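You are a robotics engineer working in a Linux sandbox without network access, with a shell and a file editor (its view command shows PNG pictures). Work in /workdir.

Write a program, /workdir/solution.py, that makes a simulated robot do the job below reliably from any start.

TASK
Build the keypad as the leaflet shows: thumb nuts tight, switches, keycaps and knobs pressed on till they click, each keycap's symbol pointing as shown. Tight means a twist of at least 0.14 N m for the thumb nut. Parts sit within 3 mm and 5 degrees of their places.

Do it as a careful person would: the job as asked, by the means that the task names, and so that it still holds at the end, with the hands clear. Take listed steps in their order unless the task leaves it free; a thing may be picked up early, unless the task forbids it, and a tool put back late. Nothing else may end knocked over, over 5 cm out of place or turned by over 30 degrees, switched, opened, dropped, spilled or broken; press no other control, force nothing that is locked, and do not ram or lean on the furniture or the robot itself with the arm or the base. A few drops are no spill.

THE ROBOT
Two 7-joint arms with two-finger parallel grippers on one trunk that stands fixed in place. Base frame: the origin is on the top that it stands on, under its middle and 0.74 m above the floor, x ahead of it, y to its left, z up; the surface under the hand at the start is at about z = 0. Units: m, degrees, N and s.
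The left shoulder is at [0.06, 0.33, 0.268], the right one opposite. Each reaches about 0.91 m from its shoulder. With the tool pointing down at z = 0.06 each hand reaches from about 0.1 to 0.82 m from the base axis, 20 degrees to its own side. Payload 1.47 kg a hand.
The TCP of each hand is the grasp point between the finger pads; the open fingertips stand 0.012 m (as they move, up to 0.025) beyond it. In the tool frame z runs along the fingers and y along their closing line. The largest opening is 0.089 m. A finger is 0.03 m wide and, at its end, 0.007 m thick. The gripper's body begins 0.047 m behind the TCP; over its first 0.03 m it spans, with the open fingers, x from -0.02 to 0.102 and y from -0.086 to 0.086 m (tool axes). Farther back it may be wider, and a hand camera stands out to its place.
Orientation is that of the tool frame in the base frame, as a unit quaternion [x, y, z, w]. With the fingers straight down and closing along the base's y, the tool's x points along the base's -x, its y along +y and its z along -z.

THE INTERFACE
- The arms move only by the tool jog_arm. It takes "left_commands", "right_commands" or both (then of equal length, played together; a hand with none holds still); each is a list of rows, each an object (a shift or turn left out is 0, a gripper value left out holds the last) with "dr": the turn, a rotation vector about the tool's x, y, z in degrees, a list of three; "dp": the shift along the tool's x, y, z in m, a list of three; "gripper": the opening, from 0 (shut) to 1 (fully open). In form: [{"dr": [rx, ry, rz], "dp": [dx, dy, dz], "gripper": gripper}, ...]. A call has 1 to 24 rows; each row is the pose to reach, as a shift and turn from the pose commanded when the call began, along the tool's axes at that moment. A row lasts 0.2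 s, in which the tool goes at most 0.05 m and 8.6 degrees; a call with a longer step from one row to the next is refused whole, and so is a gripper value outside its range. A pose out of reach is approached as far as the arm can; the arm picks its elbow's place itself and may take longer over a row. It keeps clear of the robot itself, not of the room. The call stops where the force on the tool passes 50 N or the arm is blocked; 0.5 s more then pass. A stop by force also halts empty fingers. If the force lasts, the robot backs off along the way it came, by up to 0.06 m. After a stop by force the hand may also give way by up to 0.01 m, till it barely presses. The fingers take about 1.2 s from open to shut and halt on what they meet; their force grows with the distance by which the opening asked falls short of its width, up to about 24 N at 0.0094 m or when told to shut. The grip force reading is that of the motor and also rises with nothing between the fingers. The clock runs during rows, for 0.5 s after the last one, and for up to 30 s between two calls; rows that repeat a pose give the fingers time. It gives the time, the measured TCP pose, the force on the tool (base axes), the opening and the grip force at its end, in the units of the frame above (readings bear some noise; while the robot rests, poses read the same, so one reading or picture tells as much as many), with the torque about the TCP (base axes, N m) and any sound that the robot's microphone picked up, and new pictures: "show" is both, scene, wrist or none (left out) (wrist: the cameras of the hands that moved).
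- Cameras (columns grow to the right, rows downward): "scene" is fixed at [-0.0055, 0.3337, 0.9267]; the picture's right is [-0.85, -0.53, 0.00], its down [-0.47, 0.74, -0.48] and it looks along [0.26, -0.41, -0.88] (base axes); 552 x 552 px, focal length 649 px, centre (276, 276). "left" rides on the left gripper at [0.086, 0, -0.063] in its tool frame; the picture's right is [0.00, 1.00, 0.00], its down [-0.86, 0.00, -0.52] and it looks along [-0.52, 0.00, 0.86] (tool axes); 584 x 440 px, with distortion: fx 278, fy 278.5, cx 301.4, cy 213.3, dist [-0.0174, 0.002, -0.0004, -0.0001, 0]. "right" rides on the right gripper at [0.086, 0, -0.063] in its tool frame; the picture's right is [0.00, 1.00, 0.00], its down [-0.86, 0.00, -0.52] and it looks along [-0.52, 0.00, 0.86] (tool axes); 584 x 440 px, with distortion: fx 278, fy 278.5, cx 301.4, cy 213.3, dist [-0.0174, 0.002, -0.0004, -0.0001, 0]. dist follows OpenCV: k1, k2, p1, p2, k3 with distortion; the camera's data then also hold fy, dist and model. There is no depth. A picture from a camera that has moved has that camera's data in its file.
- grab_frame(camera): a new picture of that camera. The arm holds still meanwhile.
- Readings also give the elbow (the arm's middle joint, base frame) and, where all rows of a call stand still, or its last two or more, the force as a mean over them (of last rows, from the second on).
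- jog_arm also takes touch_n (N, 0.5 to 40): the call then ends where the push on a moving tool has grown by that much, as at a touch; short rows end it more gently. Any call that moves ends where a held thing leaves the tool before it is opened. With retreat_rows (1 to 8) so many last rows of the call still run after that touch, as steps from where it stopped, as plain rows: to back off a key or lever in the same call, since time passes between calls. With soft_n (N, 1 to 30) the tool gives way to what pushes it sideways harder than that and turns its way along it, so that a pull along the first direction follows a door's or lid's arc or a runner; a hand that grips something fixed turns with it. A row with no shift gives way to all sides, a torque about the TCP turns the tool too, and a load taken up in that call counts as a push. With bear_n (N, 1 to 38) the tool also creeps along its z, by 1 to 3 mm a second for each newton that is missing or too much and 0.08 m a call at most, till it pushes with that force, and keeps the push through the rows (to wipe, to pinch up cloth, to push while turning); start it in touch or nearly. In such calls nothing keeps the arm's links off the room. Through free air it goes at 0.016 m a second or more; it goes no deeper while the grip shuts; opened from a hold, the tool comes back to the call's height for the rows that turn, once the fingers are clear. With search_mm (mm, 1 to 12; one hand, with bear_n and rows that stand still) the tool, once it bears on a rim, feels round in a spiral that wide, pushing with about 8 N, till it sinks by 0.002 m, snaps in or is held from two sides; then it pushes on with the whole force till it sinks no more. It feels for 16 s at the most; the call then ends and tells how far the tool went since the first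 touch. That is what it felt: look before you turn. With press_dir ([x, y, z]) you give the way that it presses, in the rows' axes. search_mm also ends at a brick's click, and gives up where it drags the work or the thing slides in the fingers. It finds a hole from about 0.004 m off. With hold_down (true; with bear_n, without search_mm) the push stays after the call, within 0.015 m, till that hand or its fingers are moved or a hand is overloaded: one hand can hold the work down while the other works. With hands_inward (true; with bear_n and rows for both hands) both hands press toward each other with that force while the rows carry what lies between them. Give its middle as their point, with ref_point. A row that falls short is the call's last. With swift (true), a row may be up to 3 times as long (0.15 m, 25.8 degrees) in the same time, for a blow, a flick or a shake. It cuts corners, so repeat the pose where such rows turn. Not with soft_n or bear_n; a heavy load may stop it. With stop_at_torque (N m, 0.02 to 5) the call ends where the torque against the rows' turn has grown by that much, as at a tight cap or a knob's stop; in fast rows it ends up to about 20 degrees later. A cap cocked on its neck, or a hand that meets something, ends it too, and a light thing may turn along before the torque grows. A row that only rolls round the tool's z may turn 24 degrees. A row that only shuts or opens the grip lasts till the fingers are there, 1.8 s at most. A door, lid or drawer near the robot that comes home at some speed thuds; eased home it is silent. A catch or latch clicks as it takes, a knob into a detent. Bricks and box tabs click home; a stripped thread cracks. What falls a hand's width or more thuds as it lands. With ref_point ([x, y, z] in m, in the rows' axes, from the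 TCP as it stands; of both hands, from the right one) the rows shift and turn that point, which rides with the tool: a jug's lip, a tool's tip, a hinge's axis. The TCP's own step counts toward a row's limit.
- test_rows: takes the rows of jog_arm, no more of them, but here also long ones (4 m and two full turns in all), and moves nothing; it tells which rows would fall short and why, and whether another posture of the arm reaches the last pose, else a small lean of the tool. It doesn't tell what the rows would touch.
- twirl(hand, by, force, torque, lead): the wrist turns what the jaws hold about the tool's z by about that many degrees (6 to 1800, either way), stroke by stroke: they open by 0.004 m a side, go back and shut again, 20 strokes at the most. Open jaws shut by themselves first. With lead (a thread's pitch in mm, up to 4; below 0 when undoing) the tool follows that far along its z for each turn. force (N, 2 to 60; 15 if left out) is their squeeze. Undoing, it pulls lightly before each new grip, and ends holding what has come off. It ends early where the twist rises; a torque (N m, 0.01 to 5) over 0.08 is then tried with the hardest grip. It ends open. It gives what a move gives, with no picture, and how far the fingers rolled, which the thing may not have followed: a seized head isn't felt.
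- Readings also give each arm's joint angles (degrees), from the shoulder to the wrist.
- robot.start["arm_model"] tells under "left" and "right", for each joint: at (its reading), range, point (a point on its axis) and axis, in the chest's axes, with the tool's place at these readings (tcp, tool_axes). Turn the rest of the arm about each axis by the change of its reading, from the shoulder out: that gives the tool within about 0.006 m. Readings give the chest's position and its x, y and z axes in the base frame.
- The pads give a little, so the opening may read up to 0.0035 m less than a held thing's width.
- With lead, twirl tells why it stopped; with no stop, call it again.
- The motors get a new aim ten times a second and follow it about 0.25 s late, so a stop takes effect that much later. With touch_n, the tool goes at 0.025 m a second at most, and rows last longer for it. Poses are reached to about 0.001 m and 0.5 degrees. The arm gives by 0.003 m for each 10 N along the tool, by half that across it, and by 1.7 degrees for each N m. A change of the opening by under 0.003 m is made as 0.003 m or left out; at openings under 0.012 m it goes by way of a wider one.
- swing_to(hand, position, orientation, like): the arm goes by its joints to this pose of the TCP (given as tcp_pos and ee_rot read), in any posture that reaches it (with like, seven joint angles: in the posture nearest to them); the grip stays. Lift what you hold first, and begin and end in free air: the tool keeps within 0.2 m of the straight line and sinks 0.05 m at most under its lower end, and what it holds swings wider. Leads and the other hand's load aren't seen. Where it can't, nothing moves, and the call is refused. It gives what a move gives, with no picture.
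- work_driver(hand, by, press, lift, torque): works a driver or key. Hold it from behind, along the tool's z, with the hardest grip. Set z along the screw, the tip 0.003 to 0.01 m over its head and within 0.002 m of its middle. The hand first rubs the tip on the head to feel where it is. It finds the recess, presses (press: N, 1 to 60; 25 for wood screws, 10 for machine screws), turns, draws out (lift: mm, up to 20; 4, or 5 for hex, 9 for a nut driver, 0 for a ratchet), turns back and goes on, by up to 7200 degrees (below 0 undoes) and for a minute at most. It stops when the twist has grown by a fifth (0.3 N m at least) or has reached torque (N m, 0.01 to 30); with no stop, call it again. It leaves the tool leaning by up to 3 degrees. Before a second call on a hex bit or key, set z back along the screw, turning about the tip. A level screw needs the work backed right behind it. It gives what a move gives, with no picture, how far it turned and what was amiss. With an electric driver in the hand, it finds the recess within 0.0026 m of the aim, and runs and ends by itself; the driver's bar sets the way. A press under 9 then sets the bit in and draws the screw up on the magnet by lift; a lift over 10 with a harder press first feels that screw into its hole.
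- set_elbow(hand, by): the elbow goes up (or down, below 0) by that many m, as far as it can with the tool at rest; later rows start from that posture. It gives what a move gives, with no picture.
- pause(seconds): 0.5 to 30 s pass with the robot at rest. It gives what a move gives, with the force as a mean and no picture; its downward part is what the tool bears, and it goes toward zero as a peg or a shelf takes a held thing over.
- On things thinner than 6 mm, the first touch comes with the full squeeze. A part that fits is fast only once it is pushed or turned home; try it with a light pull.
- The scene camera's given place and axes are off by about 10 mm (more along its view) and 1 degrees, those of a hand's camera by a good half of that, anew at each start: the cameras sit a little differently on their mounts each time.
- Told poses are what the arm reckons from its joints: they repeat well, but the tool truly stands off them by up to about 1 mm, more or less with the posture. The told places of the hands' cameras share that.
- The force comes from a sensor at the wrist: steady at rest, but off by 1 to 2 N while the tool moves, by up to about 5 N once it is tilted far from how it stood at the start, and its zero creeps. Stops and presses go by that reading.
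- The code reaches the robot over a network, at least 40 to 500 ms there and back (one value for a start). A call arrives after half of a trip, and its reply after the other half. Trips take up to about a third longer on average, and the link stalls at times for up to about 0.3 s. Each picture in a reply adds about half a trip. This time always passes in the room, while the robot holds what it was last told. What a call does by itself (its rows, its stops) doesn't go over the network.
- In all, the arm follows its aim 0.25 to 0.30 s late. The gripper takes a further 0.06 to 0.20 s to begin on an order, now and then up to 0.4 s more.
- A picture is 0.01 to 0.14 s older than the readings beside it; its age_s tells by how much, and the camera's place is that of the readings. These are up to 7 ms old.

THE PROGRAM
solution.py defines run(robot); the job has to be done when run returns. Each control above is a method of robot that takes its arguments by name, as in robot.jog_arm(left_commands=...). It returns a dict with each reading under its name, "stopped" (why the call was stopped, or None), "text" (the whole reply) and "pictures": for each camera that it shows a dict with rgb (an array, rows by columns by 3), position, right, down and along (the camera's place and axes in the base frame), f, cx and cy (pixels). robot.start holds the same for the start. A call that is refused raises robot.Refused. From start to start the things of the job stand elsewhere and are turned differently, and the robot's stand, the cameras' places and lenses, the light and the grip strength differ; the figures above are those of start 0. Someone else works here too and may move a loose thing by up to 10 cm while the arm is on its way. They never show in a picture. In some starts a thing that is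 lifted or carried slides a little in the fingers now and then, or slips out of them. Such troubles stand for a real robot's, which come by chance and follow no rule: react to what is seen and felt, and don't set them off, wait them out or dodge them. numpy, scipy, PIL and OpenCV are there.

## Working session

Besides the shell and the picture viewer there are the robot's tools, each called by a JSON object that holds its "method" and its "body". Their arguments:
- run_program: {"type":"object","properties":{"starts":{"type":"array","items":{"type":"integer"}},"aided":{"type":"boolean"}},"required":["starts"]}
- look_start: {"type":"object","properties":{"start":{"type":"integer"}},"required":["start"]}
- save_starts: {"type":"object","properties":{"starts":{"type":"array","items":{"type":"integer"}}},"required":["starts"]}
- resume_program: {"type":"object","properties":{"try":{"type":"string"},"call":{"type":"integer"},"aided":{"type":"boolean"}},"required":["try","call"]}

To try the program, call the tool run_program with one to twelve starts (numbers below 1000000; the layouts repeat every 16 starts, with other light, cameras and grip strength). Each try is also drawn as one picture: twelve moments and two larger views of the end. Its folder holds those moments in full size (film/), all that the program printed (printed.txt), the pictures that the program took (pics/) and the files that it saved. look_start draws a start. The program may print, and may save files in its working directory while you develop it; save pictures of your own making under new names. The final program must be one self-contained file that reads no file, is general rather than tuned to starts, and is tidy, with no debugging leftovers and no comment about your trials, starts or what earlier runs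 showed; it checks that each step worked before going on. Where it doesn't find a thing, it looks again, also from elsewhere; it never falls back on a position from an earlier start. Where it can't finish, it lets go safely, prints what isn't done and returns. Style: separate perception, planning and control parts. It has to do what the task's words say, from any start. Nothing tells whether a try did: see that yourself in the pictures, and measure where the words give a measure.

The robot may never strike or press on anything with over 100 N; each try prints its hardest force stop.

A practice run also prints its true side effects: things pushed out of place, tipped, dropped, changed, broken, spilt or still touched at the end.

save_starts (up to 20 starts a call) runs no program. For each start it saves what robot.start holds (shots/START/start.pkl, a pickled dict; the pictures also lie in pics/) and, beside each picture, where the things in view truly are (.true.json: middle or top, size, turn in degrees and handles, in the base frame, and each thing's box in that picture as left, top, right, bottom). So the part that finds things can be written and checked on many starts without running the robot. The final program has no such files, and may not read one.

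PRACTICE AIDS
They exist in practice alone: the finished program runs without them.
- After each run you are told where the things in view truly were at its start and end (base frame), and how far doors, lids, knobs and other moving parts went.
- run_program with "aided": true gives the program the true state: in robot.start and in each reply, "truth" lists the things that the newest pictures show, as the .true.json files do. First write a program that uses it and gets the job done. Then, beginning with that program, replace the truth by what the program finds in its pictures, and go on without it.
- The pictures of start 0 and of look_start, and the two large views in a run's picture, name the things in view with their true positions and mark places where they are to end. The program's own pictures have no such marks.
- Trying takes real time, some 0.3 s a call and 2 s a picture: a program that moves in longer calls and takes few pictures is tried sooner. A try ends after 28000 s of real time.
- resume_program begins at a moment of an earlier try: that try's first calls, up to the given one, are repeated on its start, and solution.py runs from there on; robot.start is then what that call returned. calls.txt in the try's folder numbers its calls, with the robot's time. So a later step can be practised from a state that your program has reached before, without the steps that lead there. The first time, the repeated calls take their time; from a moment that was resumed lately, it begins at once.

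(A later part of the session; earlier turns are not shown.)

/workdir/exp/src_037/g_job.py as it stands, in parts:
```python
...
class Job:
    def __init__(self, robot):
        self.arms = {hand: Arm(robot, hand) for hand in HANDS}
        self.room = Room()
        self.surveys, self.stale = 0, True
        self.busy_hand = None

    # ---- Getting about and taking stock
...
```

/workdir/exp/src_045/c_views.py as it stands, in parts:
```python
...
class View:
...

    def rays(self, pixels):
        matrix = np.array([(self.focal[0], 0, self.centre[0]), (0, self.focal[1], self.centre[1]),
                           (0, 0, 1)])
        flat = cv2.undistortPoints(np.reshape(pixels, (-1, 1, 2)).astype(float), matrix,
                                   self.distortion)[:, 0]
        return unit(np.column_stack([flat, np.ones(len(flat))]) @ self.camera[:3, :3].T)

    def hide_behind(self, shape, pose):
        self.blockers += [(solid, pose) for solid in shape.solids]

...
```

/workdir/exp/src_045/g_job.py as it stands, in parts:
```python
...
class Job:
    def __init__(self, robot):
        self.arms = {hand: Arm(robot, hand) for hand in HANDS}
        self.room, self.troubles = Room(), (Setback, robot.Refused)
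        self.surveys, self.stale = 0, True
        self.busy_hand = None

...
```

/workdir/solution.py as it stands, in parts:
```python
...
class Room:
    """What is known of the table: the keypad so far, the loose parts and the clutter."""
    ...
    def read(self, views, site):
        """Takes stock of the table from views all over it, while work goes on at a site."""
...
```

```bash
cd /workdir/exp; python3 - <<'EOF'
from ed import *
import re
s=open('../src/c_views.py').read()
a=s.index('    def rays(self, pixels):'); b=s.index('    def hide_behind')
open('../src/c_views.py','w').write(s[:a]+s[b:])
s=open('../src/g_job.py').read()
s=s.replace('''        self.room, self.troubles = Room(), (Setback, robot.Refused)
''','''        self.room = Room()
        # Besides setbacks and refusals: fits that pictures leave with nothing to work on.
        self.troubles = (Setback, robot.Refused, ValueError, IndexError, cv2.error)
''')
open('../src/g_job.py','w').write(s)
EOF
cd ..; exp/mk.sh final; python3 - <<'EOF'
import ast,re
src=open('solution.py').read(); t=ast.parse(src)
attrs={n.attr for n in ast.walk(t) if isinstance(n,ast.Attribute) and isinstance(n.ctx,ast.Load)}
loads={n.id for n in ast.walk(t) if isinstance(n,ast.Name) and isinstance(n.ctx,ast.Load)}
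for c in t.body:
    if isinstance(c,ast.ClassDef):
        for f in c.body:
            if isinstance(f,ast.FunctionDef) and f.name not in attrs and f.name!='__init__': print('unused method',c.name,f.name)
    if isinstance(c,ast.FunctionDef) and c.name not in loads: print('unused fn',c.name)
for n in ast.walk(t):
    if isinstance(n,ast.Attribute) and isinstance(n.ctx,ast.Store) and n.attr not in attrs: print('unused attr',n.attr)
    if isinstance(n,ast.FunctionDef):
        used={x.id for x in ast.walk(n) if isinstance(x,ast.Name)}
        for a in n.args.args:
            if a.arg not in used and a.arg not in('self','_'): print('unused arg',n.name,a.arg)
EOF
wc -l solution.py
```

```text
unused fn run
2457 solution.py
```

```bash
cd /workdir; cp -r src exp/src_047; cp solution.py exp/solution_047.py
```

```text
(no output)
```

{"method": "run_program", "body": {"starts": [1008,1009,1010,1011,1012,1013,1014,1015], "aided": false}}

```text
start 1008: the program ran to its end; ended at 1484 s after 897 calls; force stops 0; side effects: none; picture: runs/047_start1008/film.png
truly, at the start (base frame, m): keypad case middle [0.28, -0.07, 0.017], turned -84.0 degrees; brass weight middle [0.102, 0.217, 0.005], turned -28.0 degrees; circuit board middle [0.422, -0.161, 0.027], turned 80.0 degrees; switch plate middle [0.44, -0.163, 0.016], turned -89.0 degrees; thumb nut middle [0.362, -0.013, 0.007], turned 139.0 degrees; thumb nut middle [0.197, -0.23, 0.007], turned 1.0 degrees; key switch middle [0.369, 0.049, 0.008], turned -96.0 degrees; key switch middle [0.151, -0.056, 0.008], turned 3.0 degrees; key switch middle [0.375, 0.257, 0.008], turned -97.0 degrees; key switch middle [0.196, -0.059, 0.008], turned -4.0 degrees; key switch middle [0.207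, 0.239, 0.008], turned -131.0 degrees; key switch middle [0.232, 0.101, 0.008], turned 145.0 degrees; red keycap middle [0.374, -0.082, 0.006], turned 68.0 degrees; green keycap middle [0.104, -0.261, 0.006], turned 126.0 degrees; yellow keycap middle [0.286, -0.209, 0.006], turned 85.0 degrees; white keycap middle [0.369, -0.3, 0.006], turned 14.0 degrees
truly, at the end (base frame, m): keypad case middle [0.278, -0.069, 0.017], turned -84.0 degrees; circuit board middle [0.278, -0.069, 0.029], turned -84.0 degrees; switch plate middle [0.278, -0.07, 0.025], turned -84.0 degrees; thumb nut middle [0.269, 0.014, 0.033], turned 104.0 degrees; thumb nut middle [0.287, -0.153, 0.033], turned -25.0 degrees; key switch middle [0.254, -0.02, 0.029], turned -84.0 degrees; key switch middle [0.293, -0.044, 0.029], turned -84.0 degrees; key switch middle [0.257, -0.048, 0.029], turned -174.0 degrees; key switch middle [0.296, -0.072, 0.029], turned 6.0 degrees; key switch middle [0.26, -0.075, 0.029], turned -174.0 degrees; key switch middle [0.29, -0.016, 0.029], turned 96.0 degrees; red keycap middle [0.29, -0.016, 0.039], turned -83.0 degrees; green keycap middle [0.293, -0.044, 0.039], turned -84.0 degrees; yellow keycap middle [0.296, -0.072, 0.039], turned -84.0 degrees; white keycap middle [0.254, -0.02, 0.039], turned -84.0 degrees; blue keycap middle [0.257, -0.048, 0.039], turned -84.0 degrees
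Trying again, as the board doesn't find its way in.
The keypad is built.

start 1009: the program ran to its end; ended at 1426 s after 838 calls; force stops 0; side effects: none; picture: runs/047_start1009/film.png
truly, at the start (base frame, m): keypad case middle [0.349, -0.055, 0.017], turned -90.0 degrees; brass weight middle [0.136, 0.133, 0.005], turned 129.0 degrees; circuit board middle [0.35, 0.186, 0.01], turned 32.0 degrees; switch plate middle [0.452, -0.15, 0.016], turned -91.0 degrees; thumb nut middle [0.171, -0.182, 0.007], turned -31.0 degrees; thumb nut middle [0.115, -0.184, 0.007], turned 94.0 degrees; key switch middle [0.209, -0.004, 0.008], turned 88.0 degrees; key switch middle [0.085, -0.001, 0.008], turned 20.0 degrees; key switch middle [0.089, 0.206, 0.008], turned 60.0 degrees; key switch middle [0.122, -0.139, 0.008], turned -74.0 degrees; key switch middle [0.162, 0.023, 0.008], turned 57.0 degrees; key switch middle [0.206, 0.093, 0.008], turned -30.0 degrees; red keycap middle [0.074, -0.185, 0.006], turned 25.0 degrees; green keycap middle [0.236, 0.054, 0.006], turned 71.0 degrees; yellow keycap middle [0.354, -0.345, 0.006], turned 15.0 degrees; white keycap middle [0.205, -0.055, 0.006], turned 165.0 degrees
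truly, at the end (base frame, m): keypad case middle [0.345, -0.054, 0.017], turned -92.0 degrees; circuit board middle [0.345, -0.053, 0.029], turned -92.0 degrees; switch plate middle [0.346, -0.053, 0.025], turned -92.0 degrees; thumb nut middle [0.349, 0.03, 0.033], turned -47.0 degrees; thumb nut middle [0.342, -0.138, 0.033], turned 19.0 degrees; key switch middle [0.327, -0.057, 0.029], turned 88.0 degrees; key switch middle [0.363, -0.058, 0.029], turned -3.0 degrees; red keycap middle [0.366, -0.002, 0.039], turned -92.0 degrees; green keycap middle [0.365, -0.03, 0.039], turned -92.0 degrees; yellow keycap middle [0.363, -0.058, 0.039], turned -93.0 degrees; white keycap middle [0.33, -0.001, 0.039], turned -92.0 degrees; blue keycap middle [0.329, -0.029, 0.039], turned -92.0 degrees; purple keycap middle [0.327, -0.057, 0.039], turned -92.0 degrees; dial knob middle [0.359, -0.098, 0.036], turned -63.0 degrees; dial knob middle [0.327, -0.097, 0.036], turned 13.0 degrees; teal block middle [0.362, -0.497, 0.043], turned -90.0 degrees
Trying again, as the switch isn't where it was.
The keypad is built.

start 1010: the program ran to its end; ended at 1521 s after 714 calls; force stops 0; side effects: none; picture: runs/047_start1010/film.png
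truly, at the start (base frame, m): keypad case middle [0.283, -0.03, 0.017], turned -88.0 degrees; brass weight middle [0.391, 0.22, 0.005], turned 35.0 degrees; circuit board middle [0.439, -0.032, 0.023], turned 107.0 degrees; switch plate middle [0.46, -0.198, 0.016], turned -86.0 degrees; thumb nut middle [0.251, -0.272, 0.007], turned 58.0 degrees; thumb nut middle [0.13, -0.222, 0.007], turned -114.0 degrees; key switch middle [0.193, 0.232, 0.008], turned 176.0 degrees; key switch middle [0.264, 0.314, 0.008], turned 53.0 degrees; key switch middle [0.222, 0.039, 0.008], turned -99.0 degrees; key switch middle [0.125, -0.034, 0.008], turned -94.0 degrees; key switch middle [0.344, 0.053, 0.008], turned 179.0 degrees; red keycap middle [0.144, -0.095, 0.006], turned -6.0 degrees; green keycap middle [0.237, -0.323, 0.006], turned 56.0 degrees; yellow keycap middle [0.289, -0.201, 0.006], turned -13.0 degrees; white keycap middle [0.288, -0.338, 0.006], turned -77.0 degrees; blue keycap middle [0.199, 0.145, 0.006], turned -63.0 degrees
truly, at the end (base frame, m): keypad case middle [0.282, -0.032, 0.017], turned -89.0 degrees; circuit board middle [0.282, -0.032, 0.029], turned -88.0 degrees; switch plate middle [0.282, -0.031, 0.025], turned -89.0 degrees; thumb nut middle [0.28, 0.052, 0.033], turned 35.0 degrees; thumb nut middle [0.284, -0.116, 0.033], turned -27.0 degrees; key switch middle [0.263, -0.008, 0.029], turned 92.0 degrees; key switch middle [0.264, -0.036, 0.029], turned 1.0 degrees; key switch middle [0.262, 0.02, 0.029], turned 1.0 degrees; key switch middle [0.3, -0.035, 0.029], turned -179.0 degrees; key switch middle [0.299, -0.007, 0.029], turned -178.0 degrees; key switch middle [0.298, 0.021, 0.029], turned -178.0 degrees; red keycap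 middle [0.298, 0.021, 0.039], turned -89.0 degrees; green keycap middle [0.299, -0.007, 0.039], turned -89.0 degrees; yellow keycap middle [0.3, -0.035, 0.039], turned -88.0 degrees; white keycap middle [0.262, 0.02, 0.039], turned -88.0 degrees; blue keycap middle [0.263, -0.008, 0.039], turned -89.0 degrees
The keypad is built.

start 1011: the program ran to its end; ended at 1133 s after 671 calls; force stops 0; side effects: none; picture: runs/047_start1011/film.png
truly, at the start (base frame, m): keypad case middle [0.328, -0.062, 0.017], turned -83.0 degrees; brass weight middle [0.363, 0.132, 0.005], turned -98.0 degrees; circuit board middle [0.162, -0.097, 0.02], turned 121.0 degrees; switch plate middle [0.435, -0.155, 0.016], turned -90.0 degrees; thumb nut middle [0.176, 0.088, 0.007], turned -139.0 degrees; key switch middle [0.497, 0.09, 0.008], turned 96.0 degrees; key switch middle [0.242, 0.159, 0.008], turned 134.0 degrees; key switch middle [0.353, 0.233, 0.008], turned 104.0 degrees; key switch middle [0.242, 0.059, 0.008], turned 127.0 degrees; key switch middle [0.294, 0.093, 0.008], turned -44.0 degrees; key switch middle [0.247, 0.206, 0.008], turned -115.0 degrees; red keycap middle [0.356, -0.303, 0.006], turned -161.0 degrees; green keycap middle [0.217, -0.062, 0.006], turned -112.0 degrees; yellow keycap middle [0.358, -0.347, 0.006], turned -4.0 degrees; white keycap middle [0.276, -0.269, 0.006], turned 81.0 degrees; purple keycap middle [0.324, -0.204, 0.006], turned -115.0 degrees
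truly, at the end (base frame, m): keypad case middle [0.328, -0.062, 0.017], turned -82.0 degrees; circuit board middle [0.328, -0.061, 0.029], turned -83.0 degrees; switch plate middle [0.328, -0.062, 0.025], turned -82.0 degrees; thumb nut middle [0.317, 0.021, 0.033], turned 54.0 degrees; thumb nut middle [0.339, -0.145, 0.033], turned 11.0 degrees; key switch middle [0.307, -0.04, 0.029], turned -173.0 degrees; key switch middle [0.346, -0.063, 0.029], turned 98.0 degrees; key switch middle [0.303, -0.013, 0.029], turned 97.0 degrees; key switch middle [0.339, -0.008, 0.029], turned 97.0 degrees; key switch middle [0.343, -0.035, 0.029], turned -82.0 degrees; key switch middle [0.311, -0.068, 0.029], turned -172.0 degrees; red keycap middle [0.339, -0.008, 0.039], turned -82.0 degrees; green keycap middle [0.343, -0.035, 0.039], turned -83.0 degrees; yellow keycap middle [0.346, -0.063, 0.039], turned -82.0 degrees; white keycap middle [0.303, -0.013, 0.039], turned -82.0 degrees; blue keycap middle [0.307, -0.04, 0.039], turned -82.0 degrees
The keypad is built.

start 1012: the program ran to its end; ended at 1180 s after 685 calls; force stops 0; side effects: none; picture: runs/047_start1012/film.png
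truly, at the start (base frame, m): keypad case middle [0.276, 0.072, 0.017], turned -99.0 degrees; brass weight middle [0.292, 0.356, 0.005], turned 164.0 degrees; circuit board middle [0.331, 0.259, 0.017], turned -14.0 degrees; switch plate middle [0.443, -0.039, 0.016], turned -94.0 degrees; thumb nut middle [0.234, -0.143, 0.007], turned 38.0 degrees; thumb nut middle [0.089, -0.126, 0.007], turned 27.0 degrees; key switch middle [0.135, 0.228, 0.008], turned -10.0 degrees; key switch middle [0.366, 0.046, 0.008], turned 75.0 degrees; key switch middle [0.124, 0.181, 0.008], turned -103.0 degrees; key switch middle [0.079, 0.148, 0.008], turned -80.0 degrees; key switch middle [0.12, 0.116, 0.008], turned 92.0 degrees; key switch middle [0.376, 0.146, 0.008], turned 106.0 degrees; red keycap middle [0.229, -0.059, 0.006], turned 44.0 degrees; green keycap middle [0.153, -0.135, 0.006], turned 175.0 degrees; yellow keycap middle [0.286, -0.082, 0.006], turned -21.0 degrees; white keycap middle [0.179, -0.214, 0.006], turned -68.0 degrees
truly, at the end (base frame, m): keypad case middle [0.275, 0.072, 0.017], turned -98.0 degrees; circuit board middle [0.275, 0.073, 0.029], turned -98.0 degrees; switch plate middle [0.275, 0.073, 0.025], turned -98.0 degrees; thumb nut middle [0.286, 0.156, 0.033], turned 5.0 degrees; thumb nut middle [0.264, -0.011, 0.033], turned 55.0 degrees; key switch middle [0.257, 0.071, 0.029], turned -8.0 degrees; key switch middle [0.3, 0.122, 0.029], turned 82.0 degrees; key switch middle [0.261, 0.099, 0.029], turned 172.0 degrees; key switch middle [0.265, 0.127, 0.029], turned -98.0 degrees; key switch middle [0.293, 0.066, 0.029], turned 172.0 degrees; key switch middle [0.296, 0.094, 0.029], turned 82.0 degrees; red keycap middle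 [0.3, 0.122, 0.039], turned -98.0 degrees; green keycap middle [0.296, 0.094, 0.039], turned -98.0 degrees; yellow keycap middle [0.293, 0.066, 0.039], turned -98.0 degrees; white keycap middle [0.265, 0.127, 0.039], turned -98.0 degrees; blue keycap middle [0.261, 0.099, 0.039], turned -98.0 degrees
The keypad is built.

start 1013: the program ran to its end; ended at 2152 s after 1344 calls; force stops 0; side effects: none; picture: runs/047_start1013/film.png
truly, at the start (base frame, m): keypad case middle [0.14, 0.106, 0.017], turned 63.0 degrees; brass weight middle [0.265, 0.214, 0.005], turned -115.0 degrees; circuit board middle [0.426, 0.238, 0.02], turned 120.0 degrees; switch plate middle [0.436, -0.105, 0.016], turned -90.0 degrees; thumb nut middle [0.362, -0.095, 0.007], turned 59.0 degrees; thumb nut middle [0.243, 0.031, 0.007], turned -14.0 degrees; key switch middle [0.155, 0.327, 0.008], turned -94.0 degrees; key switch middle [0.36, 0.0, 0.008], turned 89.0 degrees; key switch middle [0.127, -0.047, 0.008], turned 89.0 degrees; key switch middle [0.338, -0.204, 0.008], turned -65.0 degrees; key switch middle [0.28, 0.338, 0.008], turned 5.0 degrees; key switch middle [0.292, 0.041, 0.008], turned -13.0 degrees; red keycap middle [0.449, -0.254, 0.006], turned 115.0 degrees; green keycap middle [0.275, -0.16, 0.006], turned -128.0 degrees; yellow keycap middle [0.432, -0.322, 0.006], turned 28.0 degrees; white keycap middle [0.231, -0.116, 0.006], turned 84.0 degrees
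truly, at the end (base frame, m): keypad case middle [0.216, 0.114, 0.017], turned 0.0 degrees; circuit board middle [0.217, 0.113, 0.029], turned 0.0 degrees; switch plate middle [0.217, 0.113, 0.025], turned 0.0 degrees; thumb nut middle [0.3, 0.113, 0.033], turned -25.0 degrees; thumb nut middle [0.132, 0.114, 0.033], turned 23.0 degrees; key switch middle [0.221, 0.095, 0.029], turned -180.0 degrees; key switch middle [0.165, 0.132, 0.029], turned 90.0 degrees; key switch middle [0.193, 0.131, 0.029], turned 90.0 degrees; key switch middle [0.165, 0.096, 0.029], turned 180.0 degrees; key switch middle [0.193, 0.095, 0.029], turned 0.0 degrees; key switch middle [0.221, 0.131, 0.029], turned 0.0 degrees; red keycap middle [0.165, 0.132, 0.039], turned 0.0 degrees; green keycap middle [0.193, 0.131, 0.039], turned 0.0 degrees; yellow keycap middle [0.221, 0.131, 0.039], turned 0.0 degrees; white keycap middle [0.165, 0.096, 0.039], turned 0.0 degrees; blue keycap middle [0.193, 0.095, 0.039], turned 0.0 degrees
Trying again, as the plate slipped out of the fingers.
Trying again, as the plate slipped out of the fingers.
Trying again, as the plate isn't in its place.
Trying again, as the plate isn't where it was.
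Trying again, as the plate can't be held in a way to fit it.
Trying again, as the switch slipped out of the fingers.
The keypad is built.

start 1014: the program ran to its end; ended at 1554 s after 891 calls; force stops 0; side effects: none; picture: runs/047_start1014/film.png
truly, at the start (base frame, m): keypad case middle [0.283, 0.049, 0.017], turned -91.0 degrees; brass weight middle [0.153, 0.232, 0.005], turned -37.0 degrees; circuit board middle [0.483, 0.017, 0.019], turned 92.0 degrees; switch plate middle [0.432, -0.034, 0.016], turned -88.0 degrees; thumb nut middle [0.307, -0.135, 0.007], turned 171.0 degrees; thumb nut middle [0.36, -0.193, 0.007], turned -100.0 degrees; key switch middle [0.361, 0.3, 0.008], turned 11.0 degrees; key switch middle [0.278, 0.214, 0.008], turned -175.0 degrees; key switch middle [0.36, 0.202, 0.008], turned 40.0 degrees; key switch middle [0.23, 0.332, 0.008], turned 18.0 degrees; key switch middle [0.183, 0.17, 0.008], turned 137.0 degrees; key switch middle [0.161, 0.311, 0.008], turned -129.0 degrees; green keycap middle [0.122, 0.061, 0.006], turned 85.0 degrees; yellow keycap middle [0.216, -0.012, 0.006], turned -79.0 degrees; white keycap middle [0.148, -0.035, 0.006], turned -110.0 degrees; blue keycap middle [0.209, 0.064, 0.006], turned 3.0 degrees
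truly, at the end (base frame, m): keypad case middle [0.283, 0.049, 0.017], turned -90.0 degrees; circuit board middle [0.284, 0.049, 0.029], turned -90.0 degrees; switch plate middle [0.284, 0.049, 0.025], turned -90.0 degrees; thumb nut middle [0.284, -0.035, 0.033], turned 173.0 degrees; thumb nut middle [0.283, 0.133, 0.033], turned -121.0 degrees; key switch middle [0.302, 0.045, 0.029], turned 0.0 degrees; key switch middle [0.301, 0.101, 0.029], turned 180.0 degrees; key switch middle [0.302, 0.073, 0.029], turned 0.0 degrees; key switch middle [0.266, 0.073, 0.029], turned 0.0 degrees; key switch middle [0.265, 0.101, 0.029], turned 90.0 degrees; key switch middle [0.266, 0.045, 0.029], turned -180.0 degrees; red keycap middle [0.301, 0.101, 0.039], turned -90.0 degrees; green keycap middle [0.302, 0.073, 0.039], turned -90.0 degrees; yellow keycap middle [0.302, 0.045, 0.039], turned -90.0 degrees; white keycap middle [0.265, 0.101, 0.039], turned -90.0 degrees; blue keycap middle [0.266, 0.073, 0.039], turned -90.0 degrees
Trying again, as the switch has shifted in the fingers.
Trying again, as the knob slipped out of the fingers.
The keypad is built.

start 1015: the program ran to its end; ended at 1325 s after 680 calls; force stops 0; side effects: none; picture: runs/047_start1015/film.png
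truly, at the start (base frame, m): keypad case middle [0.259, 0.045, 0.017], turned -87.0 degrees; brass weight middle [0.156, 0.214, 0.005], turned 172.0 degrees; circuit board middle [0.374, 0.331, 0.01], turned 13.0 degrees; switch plate middle [0.385, -0.055, 0.016], turned -90.0 degrees; thumb nut middle [0.062, -0.157, 0.007], turned 24.0 degrees; thumb nut middle [0.157, -0.106, 0.007], turned -128.0 degrees; key switch middle [0.321, 0.095, 0.008], turned -62.0 degrees; key switch middle [0.32, 0.051, 0.008], turned 167.0 degrees; key switch middle [0.262, 0.197, 0.008], turned 126.0 degrees; key switch middle [0.263, 0.249, 0.008], turned -48.0 degrees; key switch middle [0.299, 0.354, 0.008], turned -76.0 degrees; key switch middle [0.078, 0.163, 0.008], turned -166.0 degrees; red keycap middle [0.112, -0.033, 0.006], turned 31.0 degrees; green keycap middle [0.376, -0.25, 0.006], turned -161.0 degrees; yellow keycap middle [0.095, -0.102, 0.006], turned 101.0 degrees; white keycap middle [0.162, 0.046, 0.006], turned -130.0 degrees
truly, at the end (base frame, m): keypad case middle [0.256, 0.047, 0.017], turned -89.0 degrees; circuit board middle [0.257, 0.047, 0.029], turned -89.0 degrees; switch plate middle [0.257, 0.047, 0.025], turned -89.0 degrees; thumb nut middle [0.258, -0.037, 0.033], turned 36.0 degrees; thumb nut middle [0.255, 0.131, 0.033], turned 140.0 degrees; key switch middle [0.238, 0.098, 0.029], turned 1.0 degrees; key switch middle [0.274, 0.099, 0.029], turned -179.0 degrees; key switch middle [0.274, 0.071, 0.029], turned 91.0 degrees; key switch middle [0.238, 0.07, 0.029], turned -89.0 degrees; key switch middle [0.275, 0.043, 0.029], turned -180.0 degrees; key switch middle [0.239, 0.042, 0.029], turned -179.0 degrees; red keycap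 middle [0.274, 0.099, 0.039], turned -89.0 degrees; green keycap middle [0.274, 0.071, 0.039], turned -89.0 degrees; yellow keycap middle [0.275, 0.043, 0.039], turned -89.0 degrees; white keycap middle [0.238, 0.098, 0.039], turned -89.0 degrees; blue keycap middle [0.238, 0.07, 0.039], turned -89.0 degrees
The keypad is built.
```

View /workdir/runs/047_start1013/film.png

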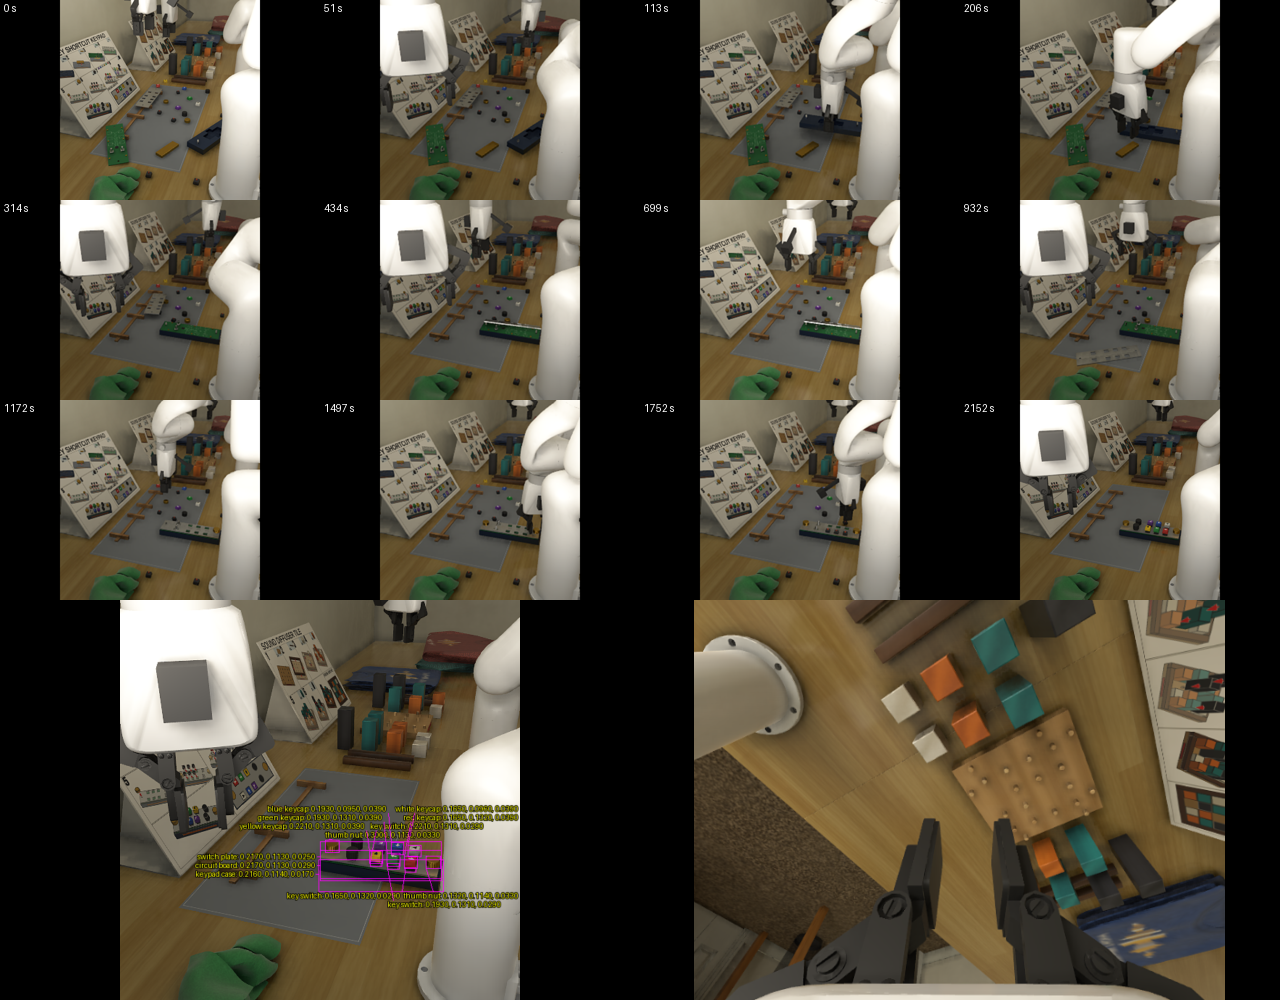

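```bash
cd /workdir; ls runs/047_start1013/pics | tail -6; ls runs/047_start1013/film; ls runs/047_start1013/pics | wc -l; cat runs/047_start1013/pics/$(ls runs/047_start1013/pics | grep json | tail -1) | head -c 600
```

```text
987_left.json
987_left.png
994_right.json
994_right.png
997_right.json
997_right.png
00_0s.png
01_51s.png
02_113s.png
03_206s.png
04_314s.png
05_434s.png
06_699s.png
07_932s.png
08_1172s.png
09_1497s.png
10_1752s.png
11_2152s.png
646
{"position": [0.3744, -0.2822, 0.1146], "right": [-0.9052, -0.425, -0.0021], "down": [-0.3646, 0.774, 0.5178], "along": [-0.2184, 0.4695, -0.8555], "f": 278.0, "cx": 301.4, "cy": 213.3, "fy": 278.5, "dist": [-0.0174, 0.002, -0.0004, -0.0001, 0], "model": "radial", "age_s": 0.017}# NOTES (development)
```

{"method": "look_start", "body": {"start": 5}}

```text
t: 0.0
left_tcp_pos: [0.462, 0.0205, 0.2919]
left_ee_rot: [0.0, 1.0, 0.0, 0.0]
left_wrist_force: [0.0, 0.0, 0.0]
left_torque: [0.0, 0.0, 0.0]
left_grip_width: 0.0888
left_finger_force: 0.1
left_joint angles: [27.9, 5.6, 10.2, 99.8, -1.0, 74.6, -141.7]
left_elbow: [0.1259, 0.2839, 0.5549]
right_tcp_pos: [0.4046, -0.3018, 0.2606]
right_ee_rot: [0.0, 1.0, 0.0, 0.0]
right_wrist_force: [0.0, 0.0, 0.0]
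right_torque: [0.0, 0.0, 0.0]
right_grip_width: 0.0888
right_finger_force: 0.1
right_joint angles: [67.9, -43.3, -49.1, 134.0, -31.7, 79.5, -145.7]
right_elbow: [0.031, -0.508, 0.505]
chest position: [0.0001, 0.0, 0.268]
chest axes: [[1.0, 0.0004, 0.0], [-0.0004, 1.0, 0.0], [0.0, 0.0, 1.0]]
pictures: runs/048_start5/pics/000_scene.png, runs/048_start5/pics/000_right.png, runs/048_start5/pics/000_left.png
```

```bash
cd /workdir; cat > exp/ends.py <<'EOF'
import sys,glob,os,re,cv2,numpy as np
T=[]
for d in sorted(glob.glob('/workdir/runs/%s_start*'%sys.argv[1])):
    P=sorted(glob.glob(d+'/pics/*.png'),key=lambda p:int(re.match(r'\d+',os.path.basename(p)).group()))
    im=cv2.imread(P[-1]); im=(255*(im/255.)**0.8).astype(np.uint8)[60:380,82:522]
    im=cv2.resize(im,None,fx=0.9,fy=0.9,interpolation=cv2.INTER_AREA)
    cv2.putText(im,d.split('start')[1],(4,18),0,0.6,(0,255,255),2); T.append(im)
while len(T)%4: T.append(np.zeros_like(T[0]))
os.makedirs('/workdir/v',exist_ok=True)
cv2.imwrite('/workdir/v/ends.png',np.vstack([np.hstack(T[i:i+4]) for i in range(0,len(T),4)]))
EOF
python3 exp/ends.py 047
```

```text
(no output)
```

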